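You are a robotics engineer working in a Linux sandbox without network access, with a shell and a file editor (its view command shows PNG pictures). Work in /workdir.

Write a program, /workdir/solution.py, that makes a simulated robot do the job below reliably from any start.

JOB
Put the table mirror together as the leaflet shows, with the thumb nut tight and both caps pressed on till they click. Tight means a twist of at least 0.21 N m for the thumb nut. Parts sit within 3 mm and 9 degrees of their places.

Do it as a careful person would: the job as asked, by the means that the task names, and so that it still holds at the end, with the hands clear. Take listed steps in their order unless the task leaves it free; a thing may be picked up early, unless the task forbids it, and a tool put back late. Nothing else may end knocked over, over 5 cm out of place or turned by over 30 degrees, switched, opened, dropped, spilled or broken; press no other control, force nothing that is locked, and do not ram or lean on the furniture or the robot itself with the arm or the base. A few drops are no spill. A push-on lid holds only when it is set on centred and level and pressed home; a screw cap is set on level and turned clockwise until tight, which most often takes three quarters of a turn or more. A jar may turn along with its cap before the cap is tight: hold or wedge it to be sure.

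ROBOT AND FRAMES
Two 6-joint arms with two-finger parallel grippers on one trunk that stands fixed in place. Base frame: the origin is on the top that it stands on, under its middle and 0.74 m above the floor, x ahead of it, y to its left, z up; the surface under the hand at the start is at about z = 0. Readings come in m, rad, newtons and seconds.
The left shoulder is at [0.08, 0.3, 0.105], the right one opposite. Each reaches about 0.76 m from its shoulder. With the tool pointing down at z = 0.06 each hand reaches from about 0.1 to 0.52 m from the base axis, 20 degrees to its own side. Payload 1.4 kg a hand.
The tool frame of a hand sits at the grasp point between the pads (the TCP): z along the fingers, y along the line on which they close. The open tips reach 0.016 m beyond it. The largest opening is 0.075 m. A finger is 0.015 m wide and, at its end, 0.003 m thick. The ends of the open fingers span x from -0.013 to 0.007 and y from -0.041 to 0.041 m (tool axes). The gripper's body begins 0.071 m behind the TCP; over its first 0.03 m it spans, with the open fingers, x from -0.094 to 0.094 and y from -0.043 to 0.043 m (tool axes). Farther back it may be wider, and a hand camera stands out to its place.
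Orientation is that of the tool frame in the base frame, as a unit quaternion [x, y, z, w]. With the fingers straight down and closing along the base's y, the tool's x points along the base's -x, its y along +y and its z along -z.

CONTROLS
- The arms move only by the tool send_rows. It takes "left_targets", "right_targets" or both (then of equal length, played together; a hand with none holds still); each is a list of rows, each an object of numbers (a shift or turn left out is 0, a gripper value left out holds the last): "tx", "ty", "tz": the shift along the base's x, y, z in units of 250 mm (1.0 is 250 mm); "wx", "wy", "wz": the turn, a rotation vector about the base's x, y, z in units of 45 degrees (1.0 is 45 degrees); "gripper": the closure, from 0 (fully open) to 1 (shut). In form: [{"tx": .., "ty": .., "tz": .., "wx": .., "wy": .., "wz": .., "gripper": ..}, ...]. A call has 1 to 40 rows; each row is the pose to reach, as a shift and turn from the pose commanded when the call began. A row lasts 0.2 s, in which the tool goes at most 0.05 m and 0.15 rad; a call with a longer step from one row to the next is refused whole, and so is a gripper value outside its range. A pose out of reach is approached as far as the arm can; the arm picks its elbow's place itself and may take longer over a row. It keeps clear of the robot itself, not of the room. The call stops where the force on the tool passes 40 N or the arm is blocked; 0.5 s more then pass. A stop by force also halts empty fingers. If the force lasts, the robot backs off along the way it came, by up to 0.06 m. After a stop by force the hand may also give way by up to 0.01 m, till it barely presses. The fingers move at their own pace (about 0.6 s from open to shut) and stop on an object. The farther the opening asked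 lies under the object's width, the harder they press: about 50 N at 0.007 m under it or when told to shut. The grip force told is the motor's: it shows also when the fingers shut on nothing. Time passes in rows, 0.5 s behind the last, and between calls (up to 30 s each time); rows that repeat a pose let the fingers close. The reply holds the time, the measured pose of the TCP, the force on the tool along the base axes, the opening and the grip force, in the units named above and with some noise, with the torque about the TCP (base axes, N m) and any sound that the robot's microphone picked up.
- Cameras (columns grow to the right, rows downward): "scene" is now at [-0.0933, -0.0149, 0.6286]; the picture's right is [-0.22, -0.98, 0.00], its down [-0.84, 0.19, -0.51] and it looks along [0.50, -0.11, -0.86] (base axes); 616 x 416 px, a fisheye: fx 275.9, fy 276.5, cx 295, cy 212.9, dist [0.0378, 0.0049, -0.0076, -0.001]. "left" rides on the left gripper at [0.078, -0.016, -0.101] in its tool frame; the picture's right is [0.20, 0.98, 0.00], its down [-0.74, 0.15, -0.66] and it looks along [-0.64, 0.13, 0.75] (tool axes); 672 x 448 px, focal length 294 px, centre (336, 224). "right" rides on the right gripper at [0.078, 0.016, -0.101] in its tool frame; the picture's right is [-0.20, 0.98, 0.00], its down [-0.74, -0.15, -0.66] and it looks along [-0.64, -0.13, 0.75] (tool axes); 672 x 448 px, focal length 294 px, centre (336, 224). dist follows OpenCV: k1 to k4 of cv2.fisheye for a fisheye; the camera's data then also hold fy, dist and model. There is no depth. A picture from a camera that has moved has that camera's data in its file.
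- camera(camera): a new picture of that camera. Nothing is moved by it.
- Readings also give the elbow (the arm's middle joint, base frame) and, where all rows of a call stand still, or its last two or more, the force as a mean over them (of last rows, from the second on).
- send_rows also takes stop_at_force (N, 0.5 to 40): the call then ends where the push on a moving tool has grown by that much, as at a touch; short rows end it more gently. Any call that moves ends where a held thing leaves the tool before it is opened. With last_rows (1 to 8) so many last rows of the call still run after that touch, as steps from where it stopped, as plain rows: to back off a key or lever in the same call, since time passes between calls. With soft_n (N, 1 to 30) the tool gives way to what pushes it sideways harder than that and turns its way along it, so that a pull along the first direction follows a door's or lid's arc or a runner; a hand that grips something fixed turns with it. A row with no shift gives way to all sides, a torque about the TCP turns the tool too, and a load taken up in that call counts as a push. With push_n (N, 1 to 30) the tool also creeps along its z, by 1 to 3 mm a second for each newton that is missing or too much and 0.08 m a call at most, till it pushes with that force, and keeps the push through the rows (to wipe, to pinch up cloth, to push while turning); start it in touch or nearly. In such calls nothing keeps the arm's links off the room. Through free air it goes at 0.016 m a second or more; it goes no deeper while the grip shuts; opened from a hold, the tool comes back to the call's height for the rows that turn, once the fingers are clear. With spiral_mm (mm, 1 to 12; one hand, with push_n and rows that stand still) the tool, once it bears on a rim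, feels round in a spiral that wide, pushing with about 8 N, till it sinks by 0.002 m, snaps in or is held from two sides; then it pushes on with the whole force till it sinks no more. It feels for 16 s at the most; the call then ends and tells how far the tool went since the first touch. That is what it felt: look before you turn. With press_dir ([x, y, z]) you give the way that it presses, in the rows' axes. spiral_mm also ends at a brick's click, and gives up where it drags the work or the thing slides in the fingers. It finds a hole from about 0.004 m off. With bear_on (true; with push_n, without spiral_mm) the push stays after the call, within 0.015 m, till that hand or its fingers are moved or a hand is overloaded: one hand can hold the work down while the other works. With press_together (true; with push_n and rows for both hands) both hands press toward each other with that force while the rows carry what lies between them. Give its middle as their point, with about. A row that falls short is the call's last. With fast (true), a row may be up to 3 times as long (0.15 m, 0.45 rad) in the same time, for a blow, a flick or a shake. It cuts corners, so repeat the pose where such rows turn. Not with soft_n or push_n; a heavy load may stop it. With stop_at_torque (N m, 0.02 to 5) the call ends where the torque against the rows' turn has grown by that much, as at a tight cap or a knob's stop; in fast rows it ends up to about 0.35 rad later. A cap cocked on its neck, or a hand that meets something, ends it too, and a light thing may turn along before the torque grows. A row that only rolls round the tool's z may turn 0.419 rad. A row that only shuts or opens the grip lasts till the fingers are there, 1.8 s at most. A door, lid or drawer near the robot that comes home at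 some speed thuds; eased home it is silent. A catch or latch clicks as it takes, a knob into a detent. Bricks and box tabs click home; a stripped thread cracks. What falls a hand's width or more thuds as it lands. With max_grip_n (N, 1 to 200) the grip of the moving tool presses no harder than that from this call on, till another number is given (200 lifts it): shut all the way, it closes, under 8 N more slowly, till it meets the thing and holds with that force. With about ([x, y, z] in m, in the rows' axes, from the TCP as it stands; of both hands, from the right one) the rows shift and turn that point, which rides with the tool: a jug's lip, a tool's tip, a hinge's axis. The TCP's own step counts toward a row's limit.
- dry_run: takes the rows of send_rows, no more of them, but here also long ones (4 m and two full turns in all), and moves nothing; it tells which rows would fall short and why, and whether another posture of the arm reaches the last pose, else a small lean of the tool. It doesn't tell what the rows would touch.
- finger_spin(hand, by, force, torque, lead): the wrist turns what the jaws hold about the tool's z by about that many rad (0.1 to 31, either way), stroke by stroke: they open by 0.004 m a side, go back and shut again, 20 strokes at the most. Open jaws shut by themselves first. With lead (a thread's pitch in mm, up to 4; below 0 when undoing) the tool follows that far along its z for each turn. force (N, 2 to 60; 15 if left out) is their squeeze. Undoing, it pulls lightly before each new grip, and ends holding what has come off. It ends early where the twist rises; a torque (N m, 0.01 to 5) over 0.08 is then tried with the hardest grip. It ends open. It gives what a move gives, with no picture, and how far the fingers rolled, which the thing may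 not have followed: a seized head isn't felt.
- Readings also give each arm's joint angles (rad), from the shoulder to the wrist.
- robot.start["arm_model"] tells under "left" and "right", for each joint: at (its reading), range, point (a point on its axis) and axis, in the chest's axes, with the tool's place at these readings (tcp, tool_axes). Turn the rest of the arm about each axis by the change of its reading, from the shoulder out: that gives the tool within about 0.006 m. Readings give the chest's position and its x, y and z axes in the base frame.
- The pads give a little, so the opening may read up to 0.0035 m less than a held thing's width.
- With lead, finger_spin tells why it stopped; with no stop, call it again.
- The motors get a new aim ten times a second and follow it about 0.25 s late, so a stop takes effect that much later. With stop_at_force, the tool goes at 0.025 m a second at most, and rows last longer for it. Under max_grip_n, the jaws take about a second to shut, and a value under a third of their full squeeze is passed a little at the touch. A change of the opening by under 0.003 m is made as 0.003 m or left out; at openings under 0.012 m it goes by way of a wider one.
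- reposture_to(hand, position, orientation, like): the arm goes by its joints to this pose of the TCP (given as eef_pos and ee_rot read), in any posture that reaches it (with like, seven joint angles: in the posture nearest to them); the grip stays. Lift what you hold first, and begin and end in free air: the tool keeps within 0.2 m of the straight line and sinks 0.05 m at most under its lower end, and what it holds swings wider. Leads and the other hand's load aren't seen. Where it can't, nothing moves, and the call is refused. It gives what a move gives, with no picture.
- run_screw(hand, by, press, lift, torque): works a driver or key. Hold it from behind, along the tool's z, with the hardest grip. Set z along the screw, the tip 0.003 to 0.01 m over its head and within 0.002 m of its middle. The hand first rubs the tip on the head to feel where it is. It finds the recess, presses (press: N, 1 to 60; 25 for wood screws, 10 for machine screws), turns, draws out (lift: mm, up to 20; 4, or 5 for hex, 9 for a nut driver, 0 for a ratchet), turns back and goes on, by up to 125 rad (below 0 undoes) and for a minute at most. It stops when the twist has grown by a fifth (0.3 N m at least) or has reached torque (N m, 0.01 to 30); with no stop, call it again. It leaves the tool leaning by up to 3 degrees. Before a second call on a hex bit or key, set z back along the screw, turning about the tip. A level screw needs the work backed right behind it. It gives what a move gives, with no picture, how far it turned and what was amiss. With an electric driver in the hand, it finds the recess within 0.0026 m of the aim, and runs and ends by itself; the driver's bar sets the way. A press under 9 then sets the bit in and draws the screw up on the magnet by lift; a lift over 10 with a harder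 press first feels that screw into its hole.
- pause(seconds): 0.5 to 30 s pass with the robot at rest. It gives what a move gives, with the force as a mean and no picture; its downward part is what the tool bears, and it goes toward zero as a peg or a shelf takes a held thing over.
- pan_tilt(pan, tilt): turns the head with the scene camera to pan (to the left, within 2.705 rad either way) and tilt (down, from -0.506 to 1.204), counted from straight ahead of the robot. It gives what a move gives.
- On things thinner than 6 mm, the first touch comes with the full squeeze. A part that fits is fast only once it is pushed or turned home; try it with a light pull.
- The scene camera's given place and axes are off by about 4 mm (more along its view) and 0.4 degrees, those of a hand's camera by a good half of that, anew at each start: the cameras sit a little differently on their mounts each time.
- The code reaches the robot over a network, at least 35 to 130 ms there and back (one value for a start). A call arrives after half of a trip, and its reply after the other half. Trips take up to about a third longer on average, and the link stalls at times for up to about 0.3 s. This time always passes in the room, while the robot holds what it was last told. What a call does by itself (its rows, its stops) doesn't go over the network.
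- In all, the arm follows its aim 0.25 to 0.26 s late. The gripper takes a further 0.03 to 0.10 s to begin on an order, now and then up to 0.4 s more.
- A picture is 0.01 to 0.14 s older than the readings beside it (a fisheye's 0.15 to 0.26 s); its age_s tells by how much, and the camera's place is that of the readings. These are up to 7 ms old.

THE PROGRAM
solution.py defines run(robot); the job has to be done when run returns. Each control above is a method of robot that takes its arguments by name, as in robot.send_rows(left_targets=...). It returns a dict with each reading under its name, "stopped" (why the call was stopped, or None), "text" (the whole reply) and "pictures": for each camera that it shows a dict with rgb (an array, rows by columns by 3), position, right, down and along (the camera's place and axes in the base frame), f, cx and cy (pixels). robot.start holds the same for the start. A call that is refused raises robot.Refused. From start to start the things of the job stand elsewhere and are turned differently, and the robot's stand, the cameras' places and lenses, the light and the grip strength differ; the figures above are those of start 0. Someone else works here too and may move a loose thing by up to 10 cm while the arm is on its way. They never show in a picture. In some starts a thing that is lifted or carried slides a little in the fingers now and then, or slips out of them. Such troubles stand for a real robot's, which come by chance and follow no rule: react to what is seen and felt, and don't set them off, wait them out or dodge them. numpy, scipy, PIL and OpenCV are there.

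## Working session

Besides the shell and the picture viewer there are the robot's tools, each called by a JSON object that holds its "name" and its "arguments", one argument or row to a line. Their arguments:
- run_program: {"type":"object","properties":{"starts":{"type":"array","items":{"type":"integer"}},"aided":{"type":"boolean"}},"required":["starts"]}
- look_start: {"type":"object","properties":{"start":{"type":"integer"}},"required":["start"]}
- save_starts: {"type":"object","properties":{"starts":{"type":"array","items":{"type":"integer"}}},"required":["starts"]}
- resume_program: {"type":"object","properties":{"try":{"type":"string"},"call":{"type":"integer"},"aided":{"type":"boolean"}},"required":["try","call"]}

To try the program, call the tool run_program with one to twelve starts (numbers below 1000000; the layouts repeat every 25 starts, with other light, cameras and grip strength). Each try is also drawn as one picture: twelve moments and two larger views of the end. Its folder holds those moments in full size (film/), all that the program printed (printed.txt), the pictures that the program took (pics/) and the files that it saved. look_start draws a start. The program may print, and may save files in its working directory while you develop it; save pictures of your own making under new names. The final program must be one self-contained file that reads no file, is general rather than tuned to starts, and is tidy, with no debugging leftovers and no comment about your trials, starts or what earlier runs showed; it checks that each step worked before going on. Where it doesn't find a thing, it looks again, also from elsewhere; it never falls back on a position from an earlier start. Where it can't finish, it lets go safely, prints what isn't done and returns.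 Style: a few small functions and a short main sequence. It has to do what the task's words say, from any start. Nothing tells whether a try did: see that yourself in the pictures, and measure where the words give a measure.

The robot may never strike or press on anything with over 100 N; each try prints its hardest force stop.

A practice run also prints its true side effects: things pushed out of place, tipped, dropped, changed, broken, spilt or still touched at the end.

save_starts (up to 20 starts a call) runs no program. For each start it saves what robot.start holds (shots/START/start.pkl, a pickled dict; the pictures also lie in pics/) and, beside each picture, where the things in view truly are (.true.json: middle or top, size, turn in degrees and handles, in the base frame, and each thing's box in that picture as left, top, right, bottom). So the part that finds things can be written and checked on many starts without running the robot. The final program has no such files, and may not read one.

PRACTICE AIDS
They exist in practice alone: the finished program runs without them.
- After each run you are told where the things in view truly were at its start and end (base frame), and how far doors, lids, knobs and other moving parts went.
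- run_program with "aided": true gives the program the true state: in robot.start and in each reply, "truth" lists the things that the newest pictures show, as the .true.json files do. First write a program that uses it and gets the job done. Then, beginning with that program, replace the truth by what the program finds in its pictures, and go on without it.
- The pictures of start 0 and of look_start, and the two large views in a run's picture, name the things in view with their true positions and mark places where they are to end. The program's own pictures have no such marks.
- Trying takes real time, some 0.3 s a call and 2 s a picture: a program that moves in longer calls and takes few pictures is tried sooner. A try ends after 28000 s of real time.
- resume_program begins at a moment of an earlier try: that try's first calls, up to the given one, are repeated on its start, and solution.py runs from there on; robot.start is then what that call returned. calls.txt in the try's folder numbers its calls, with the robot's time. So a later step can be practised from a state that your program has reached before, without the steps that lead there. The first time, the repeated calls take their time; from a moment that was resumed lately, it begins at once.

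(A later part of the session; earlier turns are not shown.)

{"name": "run_program", "arguments": {
  "starts": [200,202,205,210,211,213,215,216,217,218,219,220]
}}

```text
start 200: the program ran to its end; ended at 168 s after 66 calls; force stops 0; side effects: none; picture: runs/029_start200/film.png
truly, at the start (base frame, m): mirror foot middle [0.185, -0.196, 0.044], turned -16.0 degrees; cream column middle [0.365, -0.129, 0.025], turned -31.0 degrees; crossbar middle [0.136, 0.051, 0.016], turned -50.0 degrees; forked post middle [0.243, 0.035, 0.059], turned -45.0 degrees; forked post middle [0.289, -0.012, 0.059], turned -45.0 degrees; round mirror middle [0.591, -0.314, 0.08], turned -45.0 degrees; thumb nut middle [0.469, -0.347, 0.008], turned -103.0 degrees; post cap middle [0.487, -0.452, 0.009], turned -33.0 degrees; post cap middle [0.393, -0.305, 0.009], turned -77.0 degrees; leaflet middle [0.563, 0.046, 0.133], turned -47.0 degrees
truly, at the end (base frame, m): mirror foot middle [0.185, -0.196, 0.044], turned -16.0 degrees; cream column middle [0.365, -0.129, 0.025], turned -31.0 degrees; crossbar middle [0.136, 0.051, 0.016], turned -50.0 degrees; forked post middle [0.243, 0.035, 0.059], turned -45.0 degrees; forked post middle [0.289, -0.012, 0.059], turned -45.0 degrees; round mirror middle [0.591, -0.314, 0.08], turned -45.0 degrees; thumb nut middle [0.469, -0.347, 0.008], turned -103.0 degrees; post cap middle [0.487, -0.452, 0.009], turned -33.0 degrees; post cap middle [0.393, -0.305, 0.009], turned -77.0 degrees
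0.48 -0.47] up1
[44] look s foo 94/105 rac 84/111 cro 65/139 hol 88/83 pos2 87/37 pos1 69/40 mir 78/78 col 76/35 cap1 90/34 !nut 56/32 p0.2 cap2 98/32 | 
[46] look r rac 92/81 mir 84/77 cap1 89/66 cap2 96/111 nut 91/146 | 
[46] TROUBLE no hand can get to where it could look @ _run_module_as_main>_run_code>run>assemble>place_foot>survey>vantage
setback: no hand can get to where it could look
[46] CHECKPOINT foot 157s
[47] look s foo 93/102 rac 90/98 cro 64/138 hol 89/82 pos2 85/39 pos1 71/39 mir 76/41 col 95/35 cap1 90/34 cap2 99/31 !nut 55/32 p0.1 | 
[49] look r rac 73/134 mir 94/27 cap2 96/91 cap1 84/138 nut 87/145 | 
[49] TROUBLE no hand can get to where it could look @ _run_module_as_main>_run_code>run>assemble>place_foot>survey>vantage
setback: no hand can get to where it could look
[49] CHECKPOINT foot 165s
[50] look s foo 93/103 rac 84/110 cro 65/139 hol 85/84 pos2 90/39 pos1 71/39 mir 83/78 col 94/35 cap1 91/35 cap2 99/31 !nut 70/32 p0.1 | 
[53] look r rac 96/140 foo 92/174 mir 83/133 cap1 74/92 col 79/66 nut 92/137 | 
[56] look l  | 
[56] TROUBLE no hand can get to where it could look @ _run_module_as_main>_run_code>run>assemble>place_foot>survey>vantage
setback: no hand can get to where it could look
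[56] CHECKPOINT foot 181s
[57] look s foo 93/103 rac 84/110 cro 67/136 hol 82/83 pos2 92/39 !pos1 69/39 p1.0 mir 79/78 col 88/35 cap1 91/35 !nut 56/32 p0.2 | 
[60] look r rac 94/115 mir 97/93 cap1 88/100 nut 81/165 | 
[60] TROUBLE no hand can get to where it could look @ _run_module_as_main>_run_code>run>assemble>place_foot>survey>vantage
setback: no hand can get to where it could look
[60] CHECKPOINT foot 189s
[61] look s foo 93/103 rac 84/111 cro 68/136 hol 87/84 pos2 95/39 !pos1 69/39 p1.0 mir 89/78 col 96/35 cap1 91/35 cap2 99/31 nut 78/32 | 
[61] TROUBLE no hand can get to where it could look @ _run_module_as_main>_run_code>run>assemble>place_foot>survey>vantage
setback: no hand can get to where it could look
[61] CHECKPOINT foot 192s
[62] look s foo 93/103 rac 84/111 cro 68/136 hol 85/84 pos2 95/39 !pos1 69/39 p1.0 mir 89/78 col 94/35 cap1 91/35 cap2 99/31 nut 77/32 | 
[65] look l  | 
[65] TROUBLE no hand can get to where it could look @ _run_module_as_main>_run_code>run>assemble>place_foot>survey>vantage
setback: no hand can get to where it could look
not done: foot, column, crossbar, nut, post 1, post 2, mirror, cap 1, cap 2
[66] end 204s cpu 33 {'pan_tilt': 1, 'n pan_tilt': 1, 'send_rows': 78, 'n send_rows': 38, 'camera': 35, 'n camera': 27}

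start 202: the program ran to its end; ended at 809 s after 411 calls; force stops 0; side effects: none; picture: runs/029_start202/film.png
truly, at the start (base frame, m): mirror foot middle [0.428, -0.299, 0.044], turned -106.0 degrees; cream column middle [0.24, -0.042, 0.025], turned 159.0 degrees; crossbar middle [0.221, 0.217, 0.016], turned 149.0 degrees; forked post middle [0.243, 0.105, 0.059], turned -45.0 degrees; forked post middle [0.289, 0.059, 0.059], turned -45.0 degrees; round mirror middle [0.591, -0.243, 0.08], turned -45.0 degrees; thumb nut middle [0.335, -0.178, 0.008], turned -111.0 degrees; post cap middle [0.371, -0.069, 0.009], turned -74.0 degrees; post cap middle [0.542, -0.1, 0.009], turned 49.0 degrees; leaflet middle [0.58, 0.092, 0.133], turned -42.0 degrees
truly, at the end (base frame, m): mirror foot middle [0.132, 0.0, 0.044], turned 63.0 degrees; cream column middle [0.132, 0.001, 0.041], turned 144.0 degrees; crossbar middle [0.132, 0.0, 0.082], turned 63.0 degrees; forked post middle [0.096, -0.071, 0.127], turned -117.0 degrees; forked post middle [0.169, 0.072, 0.127], turned -118.0 degrees; round mirror middle [0.132, 0.001, 0.162], turned 63.0 degrees; thumb nut middle [0.132, 0.0, 0.083], turned -31.0 degrees; post cap middle [0.169, 0.071, 0.179], turned 153.0 degrees; post cap middle [0.096, -0.07, 0.179], turned 63.0 degrees; leaflet middle [0.58, 0.092, 0.133], turned -42.0 degrees
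[343] look l hol 76/39 rac 95/177 cap1 88/135 cap2 87/86 | 
[345] look l hol 77/36 rac 95/160 cap1 84/139 cap2 90/87 | 
[345] steered left [-1.6 -0.8 -0.6 0.1 -0.1 -0.2] 3 calls
[345] at cap 1 pitch 45 roll 0 up -0.7
[348] look l hol 83/35 rac 95/158 cap1 84/115 cap2 81/81 | 
[348] in hand cap 1 [0.9 0.1 -0.3 -0.2 0.5 -0.0] w21.8
[350] look l pos1 95/118 foo 99/39 cro 90/93 cap1 89/85 pos2 70/89 nut 71/45 | 
[353] look l pos1 93/139 cro 90/95 cap1 88/84 !pos2 46/73 p0.9 col 79/18 nut 74/45 | 
[355] look l pos1 93/141 cro 87/85 cap1 86/77 !pos2 52/74 p0.9 nut 79/46 | 
[355] steered cap 1 [-0.0 -0.2 0.0 -0.2 0.3 0.3] 6 calls
[359] lowered cap 1 [-0.4 -1.0 1.2 1.2 -0.3 -0.4]
[362] look l pos1 88/189 foo 99/131 cro 97/86 cap1 78/64 !col 55/71 p0.3 !nut 72/26 p0.8 | 
[362] released cap 1 post 1 [0.3 -0.7 0.3 0.0 0.3 -1.2]
[362] choice left 32 1.0
[364] look l pos1 99/128 foo 99/41 cro 95/70 pos2 99/67 cap1 96/71 col 98/24 nut 96/69 | 
[367] look l pos1 95/149 foo 99/49 cro 97/90 hol 93/49 pos2 97/66 cap1 98/73 col 95/36 nut 95/72 | 
[368] steered left [-1.4 0.5 1.2 -0.1 -0.2 -0.1] 5 calls
[372] send_rows  heard: snap
done: cap 1
[374] CHECKPOINT cap 2 921s
[375] look s foo 92/67 cro 71/55 !pos2 56/53 p0.9 rac 75/147 hol 86/60 cap1 77/40 cap2 95/27 | 
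[375] choice right 2 3.0
[379] look r rac 82/62 cap2 96/164 | 
[381] look r rac 77/80 cap2 93/163 | 
[383] look r rac 74/81 cap2 94/161 | 
[383] steered right [0.9 -0.7 -0.1 0.0 -0.1 0.4] 3 calls
[383] at cap 2 pitch 30 roll 0 up -0.9
[386] look r rac 82/93 cap2 97/111 | 
[386] in hand cap 2 [-1.1 -0.1 0.2 0.2 -0.0 -0.0] w21.8
[388] look r pos2 94/108 foo 99/113 cro 99/98 cap2 89/71 pos1 77/61 col 99/39 nut 83/42 | 
[392] look r pos2 92/84 foo 97/153 cro 99/40 cap2 93/57 col 82/41 nut 82/41 | 
[392] steered cap 2 [0.2 -0.3 0.7 -0.1 0.1 0.1] 5 calls
[396] lowered cap 2 [0.6 0.7 1.6 0.8 -0.6 0.2]
[399] look r pos2 94/111 foo 98/146 cro 99/44 pos1 98/68 cap2 88/55 col 89/38 cap1 87/34 nut 86/38 | 
[399] released cap 2 post 2 [0.7 -0.1 0.3 0.3 0.6 1.3]
[399] choice right 12 0.9
[401] look r pos2 95/117 foo 99/104 cro 99/95 pos1 95/73 cap2 79/65 col 90/42 cap1 96/34 nut 85/39 | 
[403] look r pos2 95/139 foo 99/120 cro 99/92 pos1 80/57 cap2 86/82 col 87/43 cap1 99/29 nut 81/42 | 
[403] steered right [0.3 0.4 -0.9 0.0 0.2 -0.5] 3 calls
[407] send_rows  heard: snap
done: cap 2
the mirror is assembled
[411] end 980s cpu 63 {'pan_tilt': 1, 'n pan_tilt': 1, 'send_rows': 762, 'n send_rows': 306, 'camera': 91, 'n camera': 104}

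start 205: the program ran to its end; ended at 832 s after 460 calls; force stops 0; side effects: none; picture: runs/029_start205/film.png
truly, at the start (base frame, m): mirror foot middle [0.315, 0.068, 0.044], turned 157.0 degrees; cream column middle [0.457, 0.033, 0.025], turned 91.0 degrees; crossbar middle [0.21, 0.377, 0.016], turned 160.0 degrees; forked post middle [0.391, 0.253, 0.059], turned -90.0 degrees; forked post middle [0.396, 0.187, 0.059], turned -90.0 degrees; round mirror middle [0.396, -0.24, 0.08], turned -90.0 degrees; thumb nut middle [0.348, -0.072, 0.008], turned 11.0 degrees; post cap middle [0.323, -0.126, 0.009], turned -134.0 degrees; post cap middle [0.194, 0.116, 0.009], turned -33.0 degrees; leaflet middle [0.636, 0.029, 0.133], turned -92.0 degrees
truly, at the end (base frame, m): mirror foot middle [0.125, 0.06, 0.044], turned 75.0 degrees; cream column middle [0.126, 0.06, 0.041], turned 49.0 degrees; crossbar middle [0.125, 0.06, 0.082], turned 75.0 degrees; forked post middle [0.104, -0.017, 0.127], turned -105.0 degrees; forked post middle [0.146, 0.137, 0.127], turned -105.0 degrees; round mirror middle [0.125, 0.06, 0.162], turned -105.0 degrees; thumb nut middle [0.125, 0.06, 0.083], turned -91.0 degrees; post cap middle [0.104, -0.017, 0.179], turned -105.0 degrees; post cap middle [0.146, 0.137, 0.179], turned -15.0 degrees
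k l pos2 95/38 cro 89/69 foo 82/153 hol 99/66 col 93/95 cap2 90/108 nut 69/49 | 
[397] in hand cap 2 [-0.9 -0.1 -1.0 0.1 -0.2 -0.2] w22.0
[397] halfway [200.0 360.0 0.0 0.0 0.0 0.0] [200.0 360.0 0.0 0.0 0.0 0.0]
[400] look l hol 96/88 cap2 93/78 | 
[402] look l hol 96/62 cap2 93/109 | 
[402] steered cap 2 [1.0 -0.9 -0.7 -0.1 0.3 0.3] 3 calls
[406] lowered cap 2 [-1.9 0.2 2.0 -0.8 -0.1 -0.4]
[409] look l hol 91/107 cap2 94/169 | 
[409] released cap 2 None [2.0 0.1 0.0 0.0 0.0 -0.3]
[409] choice left 5 3.5
[411] look l cap2 91/146 | 
[413] look l cap2 89/163 | 
[415] look l cap2 94/167 | 
[415] steered left [-0.0 0.6 0.4 0.2 0.1 0.3] 3 calls
[415] at cap 2 pitch 38 roll 0 up -0.8
[418] look l cap2 86/130 | 
[418] in hand cap 2 [-0.0 0.0 -0.7 -0.1 -0.5 -0.0] w21.7
[421] look l pos2 90/130 foo 99/96 cro 96/90 cap2 82/63 pos1 79/43 col 70/41 nut 83/43 | 
[423] look l pos2 96/105 foo 99/117 cro 90/47 cap2 96/90 pos1 87/19 col 77/47 nut 92/44 | 
[423] steered cap 2 [0.6 -0.5 -0.5 -0.4 0.0 -0.3] 3 calls
[426] lowered cap 2 [-1.4 3.0 9.4 1.7 1.1 0.1]
[427] look l pos2 74/169 foo 99/103 cro 90/92 pos1 92/47 cap2 78/60 col 84/48 nut 88/44 | 
[429] look l pos2 81/113 foo 99/104 cro 87/91 pos1 90/47 cap2 90/61 col 81/46 nut 86/42 | 
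[432] look l pos2 86/108 foo 99/110 cro 89/94 cap2 85/58 !pos1 28/43 p0.9 col 81/48 nut 72/44 | 
[432] steered cap 2 [0.4 -0.3 -0.2 -0.7 -0.2 0.1] 4 calls
[436] lowered cap 2 [-1.1 4.6 6.4 2.1 1.3 -0.4]
[437] look l pos2 67/168 foo 99/94 cro 90/90 pos1 88/52 cap2 92/58 col 81/46 nut 82/47 | 
[439] look l pos2 90/125 foo 99/88 cro 87/90 !pos1 66/58 p0.9 cap2 87/60 col 78/42 nut 91/47 | 
[441] look l pos2 89/109 foo 99/106 cro 84/91 cap2 87/61 !pos1 55/45 p0.9 col 85/47 nut 82/45 | 
[441] steered cap 2 [-0.1 0.3 -1.0 -0.4 0.1 -0.1] 3 calls
[445] lowered cap 2 [-1.0 2.1 0.3 0.3 0.7 0.2]
[448] look l pos2 65/170 foo 99/65 cro 94/92 pos1 73/84 cap2 95/62 col 84/26 cap1 89/31 nut 84/47 | 
[448] released cap 2 post 2 [0.2 -0.1 0.1 -0.7 1.1 0.6]
[448] choice left 32 0.9
[450] look l pos2 99/137 foo 99/47 cro 95/84 !pos1 52/43 p1.0 hol 86/76 cap2 93/68 col 95/28 !cap1 68/32 p0.9 nut 82/68 | 
[452] look l pos2 99/145 foo 99/54 cro 93/52 !pos1 61/44 p0.9 cap2 94/64 hol 90/70 col 98/45 cap1 71/30 nut 77/69 | 
[452] steered left [-0.9 -0.8 -0.4 0.6 0.1 -0.1] 3 calls
[456] send_rows  heard: snap
done: cap 2
the mirror is assembled
[460] end 1032s cpu 64 {'pan_tilt': 1, 'n pan_tilt': 1, 'send_rows': 807, 'n send_rows': 340, 'camera': 98, 'n camera': 119}

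start 210: the program ran to its end; ended at 1022 s after 453 calls; force stops 0; side effects: none; picture: runs/029_start210/film.png
truly, at the start (base frame, m): mirror foot middle [0.31, -0.086, 0.044], turned -35.0 degrees; cream column middle [0.192, 0.212, 0.025], turned 80.0 degrees; crossbar middle [0.236, 0.303, 0.016], turned 179.0 degrees; forked post middle [0.346, 0.203, 0.059], turned -90.0 degrees; forked post middle [0.346, 0.137, 0.059], turned -90.0 degrees; round mirror middle [0.346, -0.29, 0.08], turned -90.0 degrees; thumb nut middle [0.491, -0.293, 0.008], turned 65.0 degrees; post cap middle [0.223, -0.325, 0.009], turned 114.0 degrees; post cap middle [0.178, 0.037, 0.009], turned -120.0 degrees; leaflet middle [0.542, -0.026, 0.133], turned -88.0 degrees
truly, at the end (base frame, m): mirror foot middle [0.101, 0.099, 0.044], turned -91.0 degrees; cream column middle [0.101, 0.099, 0.041], turned 64.0 degrees; crossbar middle [0.101, 0.099, 0.082], turned 89.0 degrees; forked post middle [0.099, 0.019, 0.127], turned -91.0 degrees; forked post middle [0.102, 0.179, 0.127], turned -91.0 degrees; round mirror middle [0.346, -0.292, 0.08], turned 90.0 degrees; thumb nut middle [0.101, 0.099, 0.083], turned -86.0 degrees; post cap middle [0.223, -0.325, 0.009], turned 114.0 degrees; post cap middle [0.178, 0.037, 0.009], turned -120.0 degrees; leaflet middle [0.542, -0.026, 0.133], turned -88.0 degrees
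right [-0.1 -0.8 1.1 0.7 0.2 -0.1] 3 calls
[431] at mirror pitch 0 roll 0 up -1.0
[434] look r rac 98/200 mir 82/107 cap2 89/90 | 
[434] in hand mirror [0.4 0.1 -2.4 -0.2 0.3 0.3] w12.0
[434] TROUBLE the place for the mirror is out of reach @ _run_module_as_main>_run_code>run>assemble>fit_part>insert>bring
setback: the place for the mirror is out of reach
[434] CHECKPOINT mirror 1070s
[435] look s foo 92/96 rac 82/161 cro 88/71 !pos2 66/55 p0.9 !pos1 64/41 p0.9 hol 79/92 mir 71/71 cap1 78/28 nut 90/54 cap2 99/38 | 
[435] TROUBLE the place for the mirror is out of reach @ _run_module_as_main>_run_code>run>assemble>fit_part>insert>bring
setback: the place for the mirror is out of reach
[435] CHECKPOINT mirror 1072s
[436] look s foo 92/96 rac 82/160 cro 91/71 !pos2 57/57 p0.9 !pos1 65/41 p0.9 hol 78/92 mir 73/70 cap1 78/28 nut 90/54 cap2 99/38 | 
[436] TROUBLE the place for the mirror is out of reach @ _run_module_as_main>_run_code>run>assemble>fit_part>insert>bring
setback: the place for the mirror is out of reach
[436] CHECKPOINT mirror 1073s
[437] look s foo 93/96 rac 84/160 cro 92/70 !pos2 55/57 p0.9 pos1 72/42 hol 79/92 mir 74/70 cap1 78/28 nut 90/54 cap2 99/38 | 
[437] TROUBLE the place for the mirror is out of reach @ _run_module_as_main>_run_code>run>assemble>fit_part>insert>bring
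setback: the place for the mirror is out of reach
[437] CHECKPOINT mirror 1075s
[438] look s foo 92/96 rac 83/161 cro 92/70 !pos2 54/58 p0.9 !pos1 66/46 p0.9 hol 79/92 mir 78/70 cap1 90/28 nut 90/54 cap2 99/38 | 
[438] TROUBLE the place for the mirror is out of reach @ _run_module_as_main>_run_code>run>assemble>fit_part>insert>bring
setback: the place for the mirror is out of reach
[438] CHECKPOINT mirror 1077s
[439] look s foo 93/96 rac 84/160 cro 92/70 !pos2 56/57 p0.9 !pos1 62/46 p0.8 hol 77/92 mir 78/70 cap1 93/27 nut 90/54 cap2 99/38 | 
[439] TROUBLE the place for the mirror is out of reach @ _run_module_as_main>_run_code>run>assemble>fit_part>insert>bring
setback: the place for the mirror is out of reach
[441] look r rac 96/205 mir 88/106 cap2 95/89 | 
[445] look r rac 98/198 mir 93/105 cap2 75/133 | 
[445] steered mirror [-0.2 -0.7 -1.4 -0.3 -0.3 -0.2] 5 calls
[449] lowered mirror [2.2 -0.5 2.9 -0.2 -0.4 0.3]
[452] look r rac 92/108 mir 87/182 cap2 96/121 | 
[452] released mirror rack [-0.3 0.2 -0.1 0.2 0.1 0.5]
not done: mirror, cap 1, cap 2
[453] end 1103s cpu 108 {'pan_tilt': 1, 'n pan_tilt': 1, 'send_rows': 799, 'n send_rows': 303, 'camera': 135, 'n camera': 149}

start 211: the program ran to its end; ended at 795 s after 408 calls; force stops 0; side effects: none; picture: runs/029_start211/film.png
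truly, at the start (base frame, m): mirror foot middle [0.285, 0.089, 0.044], turned -1.0 degrees; cream column middle [0.43, 0.354, 0.025], turned -113.0 degrees; crossbar middle [0.142, 0.237, 0.016], turned -94.0 degrees; forked post middle [0.391, 0.253, 0.059], turned -90.0 degrees; forked post middle [0.396, 0.187, 0.059], turned -90.0 degrees; round mirror middle [0.396, -0.24, 0.08], turned -90.0 degrees; thumb nut middle [0.37, -0.043, 0.008], turned 14.0 degrees; post cap middle [0.44, 0.068, 0.009], turned 123.0 degrees; post cap middle [0.333, -0.207, 0.009], turned -22.0 degrees; leaflet middle [0.59, 0.02, 0.133], turned -93.0 degrees
truly, at the end (base frame, m): mirror foot middle [0.124, 0.069, 0.044], turned -86.0 degrees; cream column middle [0.124, 0.069, 0.041], turned 102.0 degrees; crossbar middle [0.123, 0.069, 0.082], turned 93.0 degrees; forked post middle [0.127, -0.011, 0.127], turned -87.0 degrees; forked post middle [0.119, 0.149, 0.127], turned -87.0 degrees; round mirror middle [0.123, 0.069, 0.162], turned -87.0 degrees; thumb nut middle [0.124, 0.069, 0.083], turned 134.0 degrees; post cap middle [0.119, 0.149, 0.179], turned 93.0 degrees; post cap middle [0.127, -0.011, 0.179], turned 93.0 degrees
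 in hand cap 1 [1.6 0.1 0.4 -0.2 0.6 0.5] w21.9
[334] look r pos1 83/132 foo 93/167 cro 89/48 cap1 89/59 !col 37/32 p1.0 !nut 61/34 p0.7 | 
[338] look r pos1 93/144 foo 97/200 !cro 51/31 p0.9 cap1 84/52 !col 20/33 p1.0 !nut 60/37 p0.7 | 
[340] look r pos1 93/133 foo 93/208 !cro 23/30 p0.8 cap1 85/48 !col 30/33 p1.0 !nut 65/35 p0.7 | 
[342] steered cap 1 [0.3 0.5 -1.5 -0.0 0.4 0.2] 9 calls
[345] lowered cap 1 [1.2 -0.9 8.9 -0.3 -1.1 0.6]
[346] look r pos1 87/206 foo 93/198 cro 99/12 cap1 91/54 !col 25/32 p1.0 nut 74/36 | 
[349] look r pos1 88/135 foo 86/176 cro 78/18 pos2 70/86 cap1 87/111 !col 35/27 p1.0 !nut 40/26 p1.0 | 
[349] released cap 1 post 1 [3.8 -0.1 0.8 0.2 3.0 -0.5]
[349] choice right 12 0.9
[351] look r pos1 94/124 foo 99/113 cro 79/98 !pos2 61/98 p0.8 !cap1 40/63 p0.7 !col 47/39 p0.0 nut 75/38 cap1 65/92 | 
[356] look r pos1 88/211 foo 99/149 !cap1 50/122 p0.5 nut 94/28 cap1 67/121 | 
[358] look r pos1 85/217 foo 99/137 cro 99/14 !pos2 65/71 p0.9 cap1 70/124 !col 24/37 p1.0 !nut 61/38 p0.6 | 
[358] steered right [-0.1 -0.6 0.6 -0.3 0.3 0.1] 8 calls
[367] send_rows  heard: snap
done: cap 1
[369] CHECKPOINT cap 2 893s
[370] look s foo 99/63 rac 95/56 cro 75/55 !pos2 69/30 p0.8 hol 78/89 cap1 94/54 !nut 59/27 p0.0 | 
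[370] choice left 2 3.0
[374] look l cap2 96/141 | 
[376] look l cap2 92/178 | 
[376] steered left [0.9 0.7 -1.1 0.3 0.6 0.0] 1 calls
[376] at cap 2 pitch 30 roll 0 up -0.9
[379] look l cap2 96/120 | 
[379] in hand cap 2 [0.4 -0.0 -0.1 -0.1 0.5 -0.1] w21.6
[381] look l pos2 75/160 foo 99/119 cro 98/96 cap2 97/64 pos1 82/24 col 87/39 nut 92/42 | 
[386] look l pos2 93/87 foo 99/136 cro 99/42 cap2 93/52 col 93/40 nut 84/42 | 
[388] look l pos2 96/84 foo 99/145 cro 99/42 cap2 95/55 col 97/41 nut 91/41 | 
[389] steered cap 2 [-0.0 0.1 -0.7 0.3 0.3 -0.1] 9 calls
[393] lowered cap 2 [0.5 0.2 1.5 -0.5 -0.8 0.0]
[396] look l pos2 73/177 foo 98/136 cro 94/46 pos1 87/40 hol 95/25 cap2 99/56 col 89/36 cap1 71/36 nut 87/39 | 
[396] released cap 2 post 2 [0.9 1.1 -0.0 -0.4 1.5 -0.0]
[396] choice left 32 0.9
[398] look l pos2 93/120 foo 97/43 cro 93/68 pos1 99/41 cap2 96/74 col 96/22 cap1 78/38 nut 85/67 | 
[400] look l pos2 93/148 foo 99/49 cro 94/87 pos1 99/43 cap2 97/61 col 97/32 cap1 83/37 nut 80/69 | 
[400] steered left [-0.7 -0.3 0.5 0.2 0.2 -0.5] 3 calls
[404] send_rows  heard: snap
done: cap 2
the mirror is assembled
[408] end 964s cpu 61 {'pan_tilt': 1, 'n pan_tilt': 1, 'send_rows': 743, 'n send_rows': 302, 'camera': 89, 'n camera': 105}

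start 213: the program ran to its end; ended at 1200 s after 503 calls; force stops 0; side effects: none; picture: runs/029_start213/film.png
truly, at the start (base frame, m): mirror foot middle [0.412, -0.072, 0.044], turned -73.0 degrees; cream column middle [0.229, -0.012, 0.025], turned 54.0 degrees; crossbar middle [0.224, -0.181, 0.016], turned -12.0 degrees; forked post middle [0.243, 0.105, 0.059], turned -45.0 degrees; forked post middle [0.289, 0.059, 0.059], turned -45.0 degrees; round mirror middle [0.591, -0.243, 0.08], turned -45.0 degrees; thumb nut middle [0.385, -0.479, 0.008], turned 69.0 degrees; post cap middle [0.545, -0.282, 0.009], turned -78.0 degrees; post cap middle [0.507, -0.469, 0.009], turned -72.0 degrees; leaflet middle [0.564, 0.121, 0.133], turned -47.0 degrees
truly, at the end (base frame, m): mirror foot middle [0.09, -0.06, 0.044], turned 76.0 degrees; cream column middle [0.09, -0.06, 0.041], turned 61.0 degrees; crossbar middle [0.09, -0.06, 0.082], turned 79.0 degrees; forked post middle [0.105, 0.019, 0.127], turned -101.0 degrees; forked post middle [0.074, -0.138, 0.127], turned -101.0 degrees; round mirror middle [0.09, -0.06, 0.162], turned 79.0 degrees; thumb nut middle [0.09, -0.06, 0.083], turned 107.0 degrees; post cap middle [0.075, -0.138, 0.179], turned -11.0 degrees; post cap middle [0.507, -0.469, 0.009], turned -72.0 degrees; leaflet middle [0.564, 0.121, 0.133], turned -47.0 degrees
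ch_for>look
setback: the cap 2 is not where it should be
[442] CHECKPOINT cap 2 1073s
[443] look s foo 99/45 cro 83/52 !pos2 45/33 p0.9 rac 73/147 hol 89/95 cap1 84/50 !nut 52/33 p0.1 | 
[446] look l !foo 56/52 p0.7 | 
[449] look r hol 90/97 | 
[452] look r foo 75/48 | 
[455] look l pos1 99/55 | 
[458] look r !pos1 46/112 p0.9 foo 99/56 cro 69/84 !pos2 51/31 p0.6 !cap1 31/37 p0.7 col 97/30 nut 80/60 | 
[462] look l !cap2 0/70 p0.1 !cap2 0/72 p0.1 !cap2 65/46 p0.1 !cap2 32/62 p0.1 | 
[465] guess l cap 2 0.63 [0.01 0.47] up1
[465] look l cap2 73/65 | 
[466] guess s cap 2 0.61 [-0.1   0.36] up1
[466] look s foo 99/45 cro 90/48 !pos2 40/34 p0.9 rac 73/147 hol 87/95 cap1 83/53 !nut 46/33 p0.1 !cap2 8/39 p0.0 cap2 80/16 | 
[469] guess l cap 2 0.59 [-0.04  0.45] up1
[469] look l !cap2 25/95 p0.1 !cap2 26/97 p0.1 !cap2 35/94 p0.1 !cap2 41/102 p0.1 !cap2 38/77 p0.4 | 
[471] look l !pos2 54/108 p0.7 !cro 42/70 p0.9 col 67/66 !nut 28/94 p0.1 | 
[473] look l  | 
[475] look l !cap2 55/74 p0.0 !cap2 53/79 p0.0 cap2 80/59 | 
[475] choice left 1 2.6
[478] look l !cap2 15/75 p0.0 !cap2 47/90 p0.0 !cap2 44/155 p0.0 !cap2 19/38 p0.0 | 
[478] TROUBLE the cap 2 is not where it should be @ _run_module_as_main>_run_code>run>assemble>fit_part>fetch>pick>reach_for>look
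setback: the cap 2 is not where it should be
[478] CHECKPOINT cap 2 1174s
[479] look s foo 99/44 cro 95/48 !pos2 43/34 p0.9 rac 75/147 hol 87/95 cap1 85/54 !nut 58/33 p0.1 | 
[483] look r pos2 84/66 hol 86/116 | 
[486] look l !cap2 22/75 p0.0 !cap2 27/80 p0.0 !cap2 34/64 p0.0 !cap2 33/94 p0.0 | 
[489] look l  | 
[490] guess s cap 2 0.55 [-0.06  0.39] up1
[490] look s foo 99/44 cro 97/48 !pos2 40/34 p0.9 rac 71/147 hol 90/95 cap1 85/54 !nut 64/33 p0.1 cap2 88/28 | 
[493] guess l cap 2 0.73 [-0.01  0.44] up1
[493] look l !cap2 0/122 p0.6 !cap2 44/106 p0.6 !cap2 43/100 p0.6 !cap2 48/95 p0.6 cap2 91/66 | 
[495] look l !foo 24/68 p0.8 !pos2 15/120 p0.7 !cro 51/66 p0.8 !col 18/47 p0.2 !nut 17/63 p0.2 | 
[497] look l cro 78/33 !col 0/57 p0.2 !nut 30/62 p0.3 | 
[499] look l !cap2 60/94 p0.0 cap2 74/96 | 
[499] choice left 1 2.4
[502] look l !cap2 6/110 p0.0 !cap2 26/81 p0.0 !cap2 49/117 p0.0 !cap2 40/48 p0.0 | 
[502] TROUBLE the cap 2 is not where it should be @ _run_module_as_main>_run_code>run>assemble>fit_part>fetch>pick>reach_for>look
setback: the cap 2 is not where it should be
not done: cap 2
[503] end 1260s cpu 119 {'pan_tilt': 1, 'n pan_tilt': 1, 'send_rows': 962, 'n send_rows': 360, 'camera': 121, 'n camera': 142}

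start 215: the program ran to its end; ended at 836 s after 448 calls; force stops 0; side effects: none; picture: runs/029_start215/film.png
truly, at the start (base frame, m): mirror foot middle [0.35, -0.192, 0.044], turned -124.0 degrees; cream column middle [0.519, -0.12, 0.025], turned -30.0 degrees; crossbar middle [0.41, 0.0, 0.016], turned -27.0 degrees; forked post middle [0.243, 0.035, 0.059], turned -45.0 degrees; forked post middle [0.289, -0.012, 0.059], turned -45.0 degrees; round mirror middle [0.591, -0.314, 0.08], turned -45.0 degrees; thumb nut middle [0.422, -0.399, 0.008], turned 79.0 degrees; post cap middle [0.553, -0.393, 0.009], turned -180.0 degrees; post cap middle [0.309, -0.326, 0.009], turned 23.0 degrees; leaflet middle [0.619, 0.007, 0.133], turned -45.0 degrees
truly, at the end (base frame, m): mirror foot middle [0.142, -0.027, 0.044], turned -95.0 degrees; cream column middle [0.141, -0.027, 0.041], turned 32.0 degrees; crossbar middle [0.142, -0.027, 0.082], turned -95.0 degrees; forked post middle [0.149, 0.053, 0.127], turned -95.0 degrees; forked post middle [0.135, -0.106, 0.127], turned -95.0 degrees; round mirror middle [0.142, -0.027, 0.162], turned 85.0 degrees; thumb nut middle [0.142, -0.027, 0.083], turned -50.0 degrees; post cap middle [0.135, -0.106, 0.179], turned -95.0 degrees; post cap middle [0.149, 0.053, 0.179], turned 84.0 degrees
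cap1 90/44 !nut 54/29 p0.1 | 
[391] choice right 0 7.0
[393] look r cap2 98/157 | 
[395] look r cap2 96/162 | 
[397] look r rac 79/101 cap2 95/164 | 
[398] steered right [1.7 1.0 0.8 -0.5 0.3 0.2] 4 calls
[398] at cap 2 pitch 15 roll 0 up -1.0
[401] look r cap2 99/96 | 
[401] in hand cap 2 [-1.9 0.0 -0.8 0.1 0.4 0.0] w21.6
[401] halfway [100.0 120.0 0.0 0.0 0.0 30.0] [100.0 120.0 0.0 0.0 0.0 30.0]
[403] look r foo 88/187 pos2 94/38 !cro 61/95 p0.8 hol 94/67 cap2 99/96 col 83/111 | 
[405] look r foo 67/164 !cro 53/62 p0.8 hol 75/108 cap2 97/100 col 82/80 | 
[405] steered cap 2 [0.3 -0.5 -0.3 0.1 0.0 -0.1] 3 calls
[407] lowered cap 2 [1.9 1.2 10.3 0.4 -0.5 -0.1]
[410] look r foo 93/217 pos2 82/30 !cro 64/102 p0.9 hol 93/123 col 91/129 cap2 94/147 !nut 66/70 p0.6 | 
[410] released cap 2 None [1.5 0.9 -0.0 -0.0 0.0 -0.1]
[410] choice left 5 2.7
[413] look l foo 67/241 hol 79/57 cro 75/94 pos1 73/57 cap2 96/132 !col 58/101 p0.5 nut 73/95 cap1 89/19 | 
[415] look l !foo 50/266 p0.9 cro 92/33 pos1 91/38 cap2 87/159 col 78/186 nut 81/49 | 
[415] steered left [1.5 -0.3 -0.1 -0.2 0.6 0.2] 1 calls
[415] at cap 2 pitch 38 roll 0 up -0.8
[418] look l pos2 99/36 !foo 58/285 p0.8 !cro 59/95 p0.9 pos1 96/66 cap2 91/108 col 85/141 nut 95/57 | 
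[418] in hand cap 2 [-1.2 0.0 -0.6 -0.0 0.4 0.1] w21.6
[421] look l pos2 91/118 foo 99/80 cro 89/91 hol 91/99 cap2 86/60 pos1 89/62 col 99/35 nut 91/47 | 
[423] look l pos2 92/106 foo 99/109 cro 91/94 hol 76/146 cap2 72/69 pos1 94/28 col 88/47 nut 92/45 | 
[426] look l pos2 95/109 foo 99/106 cro 82/94 hol 70/136 cap2 83/72 pos1 87/15 col 91/49 nut 88/44 | 
[426] steered cap 2 [0.3 0.7 0.0 -0.3 0.4 -0.0] 6 calls
[430] lowered cap 2 [-1.6 -3.1 2.5 -0.7 1.1 0.2]
[433] look l pos2 86/217 foo 99/101 cro 84/71 hol 79/136 !pos1 61/49 p0.8 cap2 90/88 col 84/44 cap1 91/25 nut 87/37 | 
[433] released cap 2 post 2 [0.6 -0.3 0.5 -0.5 0.1 0.2]
[433] choice left 32 0.9
[435] look l pos2 96/126 foo 99/44 cro 93/68 hol 93/109 pos1 90/43 cap2 96/71 col 92/25 !cap1 69/37 p0.9 nut 95/68 | 
[437] look l pos2 92/149 foo 99/54 cro 96/46 hol 92/119 pos1 85/44 cap2 93/62 col 90/44 cap1 85/35 nut 96/70 | 
[439] look l pos2 93/150 foo 99/50 cro 93/89 hol 95/117 pos1 83/44 cap2 95/65 col 96/36 cap1 83/34 nut 97/70 | 
[439] steered left [-0.6 0.9 -0.6 0.2 -0.1 -0.2] 5 calls
[444] send_rows  heard: snap
done: cap 2
the mirror is assembled
[448] end 1011s cpu 68 {'pan_tilt': 1, 'n pan_tilt': 1, 'send_rows': 784, 'n send_rows': 332, 'camera': 97, 'n camera': 115}

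start 216: the program ran to its end; ended at 62 s after 32 calls; force stops 0; side effects: none; picture: runs/029_start216/film.png
truly, at the start (base frame, m): mirror foot middle [0.328, -0.223, 0.044], turned -54.0 degrees; cream column middle [0.351, -0.105, 0.025], turned 82.0 degrees; crossbar middle [0.159, -0.24, 0.016], turned 124.0 degrees; forked post middle [0.207, -0.001, 0.059], turned -45.0 degrees; forked post middle [0.254, -0.047, 0.059], turned -45.0 degrees; round mirror middle [0.556, -0.349, 0.08], turned -45.0 degrees; post cap middle [0.457, -0.126, 0.009], turned -131.0 degrees; post cap middle [0.396, -0.381, 0.009], turned 169.0 degrees; leaflet middle [0.562, -0.035, 0.133], turned -43.0 degrees
truly, at the end (base frame, m): mirror foot middle [0.328, -0.223, 0.044], turned -54.0 degrees; cream column middle [0.351, -0.105, 0.025], turned 82.0 degrees; crossbar middle [0.159, -0.24, 0.016], turned 124.0 degrees; forked post middle [0.207, -0.001, 0.059], turned -45.0 degrees; forked post middle [0.254, -0.047, 0.059], turned -45.0 degrees; round mirror middle [0.556, -0.349, 0.08], turned -45.0 degrees; thumb nut middle [0.233, -0.396, 0.008], turned -124.0 degrees; post cap middle [0.457, -0.126, 0.009], turned -131.0 degrees; post cap middle [0.396, -0.381, 0.009], turned 169.0 degrees; leaflet middle [0.562, -0.035, 0.133], turned -43.0 degrees
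.24] up1
[18] guess s column 1.28 [ 0.35 -0.1 ] up1
[18] guess s cap 1 1.08 [ 0.46 -0.12] up1
[18] guess s cap 2 1.07 [ 0.4  -0.38] up1
[18] guess s nut 1.3 [ 0.24 -0.39] up1
[18] look s foo 81/86 rac 90/120 hol 83/112 cro 85/161 col 88/36 cap1 98/32 cap2 91/30 !nut 67/37 p0.8 | 
[19] look l  | 
[20] look r foo 99/57 cap2 98/87 | 
[22] look r foo 86/113 rac 95/120 cro 97/158 mir 97/94 cap2 90/102 col 99/58 nut 99/153 | 
[24] look r hol 93/95 pos1 88/80 pos2 89/160 col 97/146 cap1 98/112 | 
[26] look r rac 98/172 mir 91/140 cap2 96/115 | 
[26] TROUBLE no hand can get to where it could look @ _run_module_as_main>_run_code>run>assemble>place_foot>survey>vantage
setback: no hand can get to where it could look
[26] CHECKPOINT foot 78s
[27] look s foo 79/84 rac 85/122 hol 80/113 cro 86/155 pos2 78/38 pos1 79/39 mir 97/61 col 80/36 cap1 89/29 cap2 86/30 | 
[27] TROUBLE no hand can get to where it could look @ _run_module_as_main>_run_code>run>assemble>place_foot>survey>vantage
setback: no hand can get to where it could look
[27] CHECKPOINT foot 81s
[28] look s foo 82/84 rac 85/121 hol 81/113 cro 86/156 pos2 83/38 pos1 79/39 mir 93/62 col 80/36 cap1 89/29 cap2 86/30 | 
[28] TROUBLE no hand can get to where it could look @ _run_module_as_main>_run_code>run>assemble>place_foot>survey>vantage
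setback: no hand can get to where it could look
[28] CHECKPOINT foot 84s
[29] look s foo 81/84 rac 85/120 hol 82/112 cro 85/156 pos2 78/38 pos1 78/38 mir 91/62 col 77/36 cap1 92/29 cap2 85/30 | 
[29] TROUBLE no hand can get to where it could look @ _run_module_as_main>_run_code>run>assemble>place_foot>survey>vantage
setback: no hand can get to where it could look
[29] CHECKPOINT foot 87s
[30] look s foo 83/84 rac 88/118 hol 81/112 cro 85/156 pos2 81/38 pos1 78/38 mir 91/62 col 77/36 cap1 92/29 cap2 85/30 | 
[30] TROUBLE no hand can get to where it could look @ _run_module_as_main>_run_code>run>assemble>place_foot>survey>vantage
setback: no hand can get to where it could look
[30] CHECKPOINT foot 90s
[31] look s foo 82/84 rac 85/118 hol 81/112 cro 86/155 pos2 81/38 pos1 78/38 mir 92/62 col 80/36 cap1 92/29 cap2 85/30 | 
[31] TROUBLE no hand can get to where it could look @ _run_module_as_main>_run_code>run>assemble>place_foot>survey>vantage
setback: no hand can get to where it could look
not done: foot, column, crossbar, nut, post 1, post 2, mirror, cap 1, cap 2
[32] end 95s cpu 19 {'pan_tilt': 1, 'n pan_tilt': 1, 'send_rows': 25, 'n send_rows': 18, 'camera': 17, 'n camera': 13}

start 217: the program ran to its end; ended at 878 s after 452 calls; force stops 0; side effects: none; picture: runs/029_start217/film.png
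truly, at the start (base frame, m): mirror foot middle [0.378, -0.11, 0.044], turned -110.0 degrees; cream column middle [0.315, 0.13, 0.025], turned 144.0 degrees; crossbar middle [0.073, 0.069, 0.016], turned -33.0 degrees; forked post middle [0.243, 0.105, 0.059], turned -45.0 degrees; forked post middle [0.289, 0.059, 0.059], turned -45.0 degrees; round mirror middle [0.591, -0.243, 0.08], turned -45.0 degrees; thumb nut middle [0.561, -0.111, 0.008], turned -178.0 degrees; post cap middle [0.372, -0.294, 0.009], turned -93.0 degrees; post cap middle [0.386, -0.383, 0.009], turned -117.0 degrees; leaflet middle [0.59, 0.088, 0.133], turned -43.0 degrees
truly, at the end (base frame, m): mirror foot middle [0.112, -0.076, 0.044], turned -114.0 degrees; cream column middle [0.112, -0.077, 0.041], turned 66.0 degrees; crossbar middle [0.112, -0.076, 0.082], turned 66.0 degrees; forked post middle [0.145, -0.004, 0.127], turned -114.0 degrees; forked post middle [0.08, -0.149, 0.127], turned -114.0 degrees; round mirror middle [0.112, -0.076, 0.162], turned 66.0 degrees; thumb nut middle [0.112, -0.076, 0.083], turned -147.0 degrees; post cap middle [0.151, 0.151, 0.011], turned -81.0 degrees; post cap middle [0.08, -0.149, 0.179], turned -24.0 degrees; leaflet middle [0.59, 0.088, 0.133], turned -43.0 degrees
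ap1 78/51 !nut 67/28 p0.1 cap2 83/41 | 
[424] look l  | 
[425] look r  | 
[427] look r !cap2 28/91 p0.8 cap2 93/105 | 
[427] choice right 14 18.4
[429] look r hol 84/61 cap2 73/116 | 
[431] look r !cap2 60/145 p0.6 !cap2 66/144 p0.6 !cap2 64/138 p0.6 cap2 70/140 | 
[434] look r cap2 65/158 | 
[436] look r !cap2 63/137 p0.5 !cap2 41/152 p0.5 !cap2 45/148 p0.5 cap2 65/135 | 
[437] steered right [-1.1 0.7 0.9 0.2 -0.2 0.0] 7 calls
[437] at cap 2 pitch -40 roll 0 up 0.8
[440] look r cap2 83/103 | 
[440] in hand cap 2 [0.6 0.2 -0.9 -0.1 1.4 0.3] w21.8
[440] halfway [167.2 75.9 14.5 -125.6 33.7 96.4] [167.8 75.5 11.4 -110.4 29.6 110.4]
[441] send_rows STOP stopped in row 23 (right hand): the held thing left the tool; the commanded pose is now the measured one
[441] TROUBLE the cap 2 has slipped out of the fingers @ n>_run_code>run>assemble>fit_part>fetch>set_down>bring>approach>travel>follow>send>command
setback: the cap 2 has slipped out of the fingers
[441] CHECKPOINT cap 2 1052s
[444] guess s cap 2 1.1 [0.15 0.14] up-0
[444] look s foo 93/64 cro 90/52 pos2 71/35 rac 75/153 hol 86/97 col 90/17 cap1 76/52 !nut 66/28 p0.0 cap2 95/50 | 
[445] look l  | 
[446] look r  | 
[448] look r pos2 89/107 foo 71/103 cro 97/58 hol 82/99 col 82/55 !cap2 63/123 p0.7 nut 99/17 cap2 89/114 | 
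[448] TROUBLE the cap 2 is out of reach @ _run_module_as_main>_run_code>run>assemble>fit_part>fetch>pick><genexpr>>choices
setback: the cap 2 is out of reach
[448] CHECKPOINT cap 2 1063s
[449] look s foo 90/64 cro 93/50 !pos2 57/34 p0.8 !rac 16/58 p0.2 hol 94/18 col 86/17 cap1 93/53 !nut 63/28 p0.0 | 
[449] TROUBLE the cap 2 is out of reach @ _run_module_as_main>_run_code>run>assemble>fit_part>fetch>pick><genexpr>>choices
setback: the cap 2 is out of reach
[449] CHECKPOINT cap 2 1065s
[450] look s foo 89/64 cro 93/50 !pos2 57/34 p0.8 !rac 17/58 p0.2 hol 94/18 col 85/17 cap1 93/53 !nut 62/28 p0.0 | 
[450] TROUBLE the cap 2 is out of reach @ _run_module_as_main>_run_code>run>assemble>fit_part>fetch>pick><genexpr>>choices
setback: the cap 2 is out of reach
[450] CHECKPOINT cap 2 1066s
[451] look s foo 88/64 cro 94/50 !pos2 57/34 p0.8 !rac 17/58 p0.2 hol 97/18 col 82/17 cap1 93/53 !nut 61/28 p0.0 | 
[451] TROUBLE the cap 2 is out of reach @ _run_module_as_main>_run_code>run>assemble>fit_part>fetch>pick><genexpr>>choices
setback: the cap 2 is out of reach
not done: cap 2
[452] end 1070s cpu 82 {'pan_tilt': 1, 'n pan_tilt': 1, 'send_rows': 810, 'n send_rows': 325, 'camera': 112, 'n camera': 126}

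start 218: the program ran to its end; ended at 390 s after 127 calls; force stops 0; side effects: none; picture: runs/029_start218/film.png
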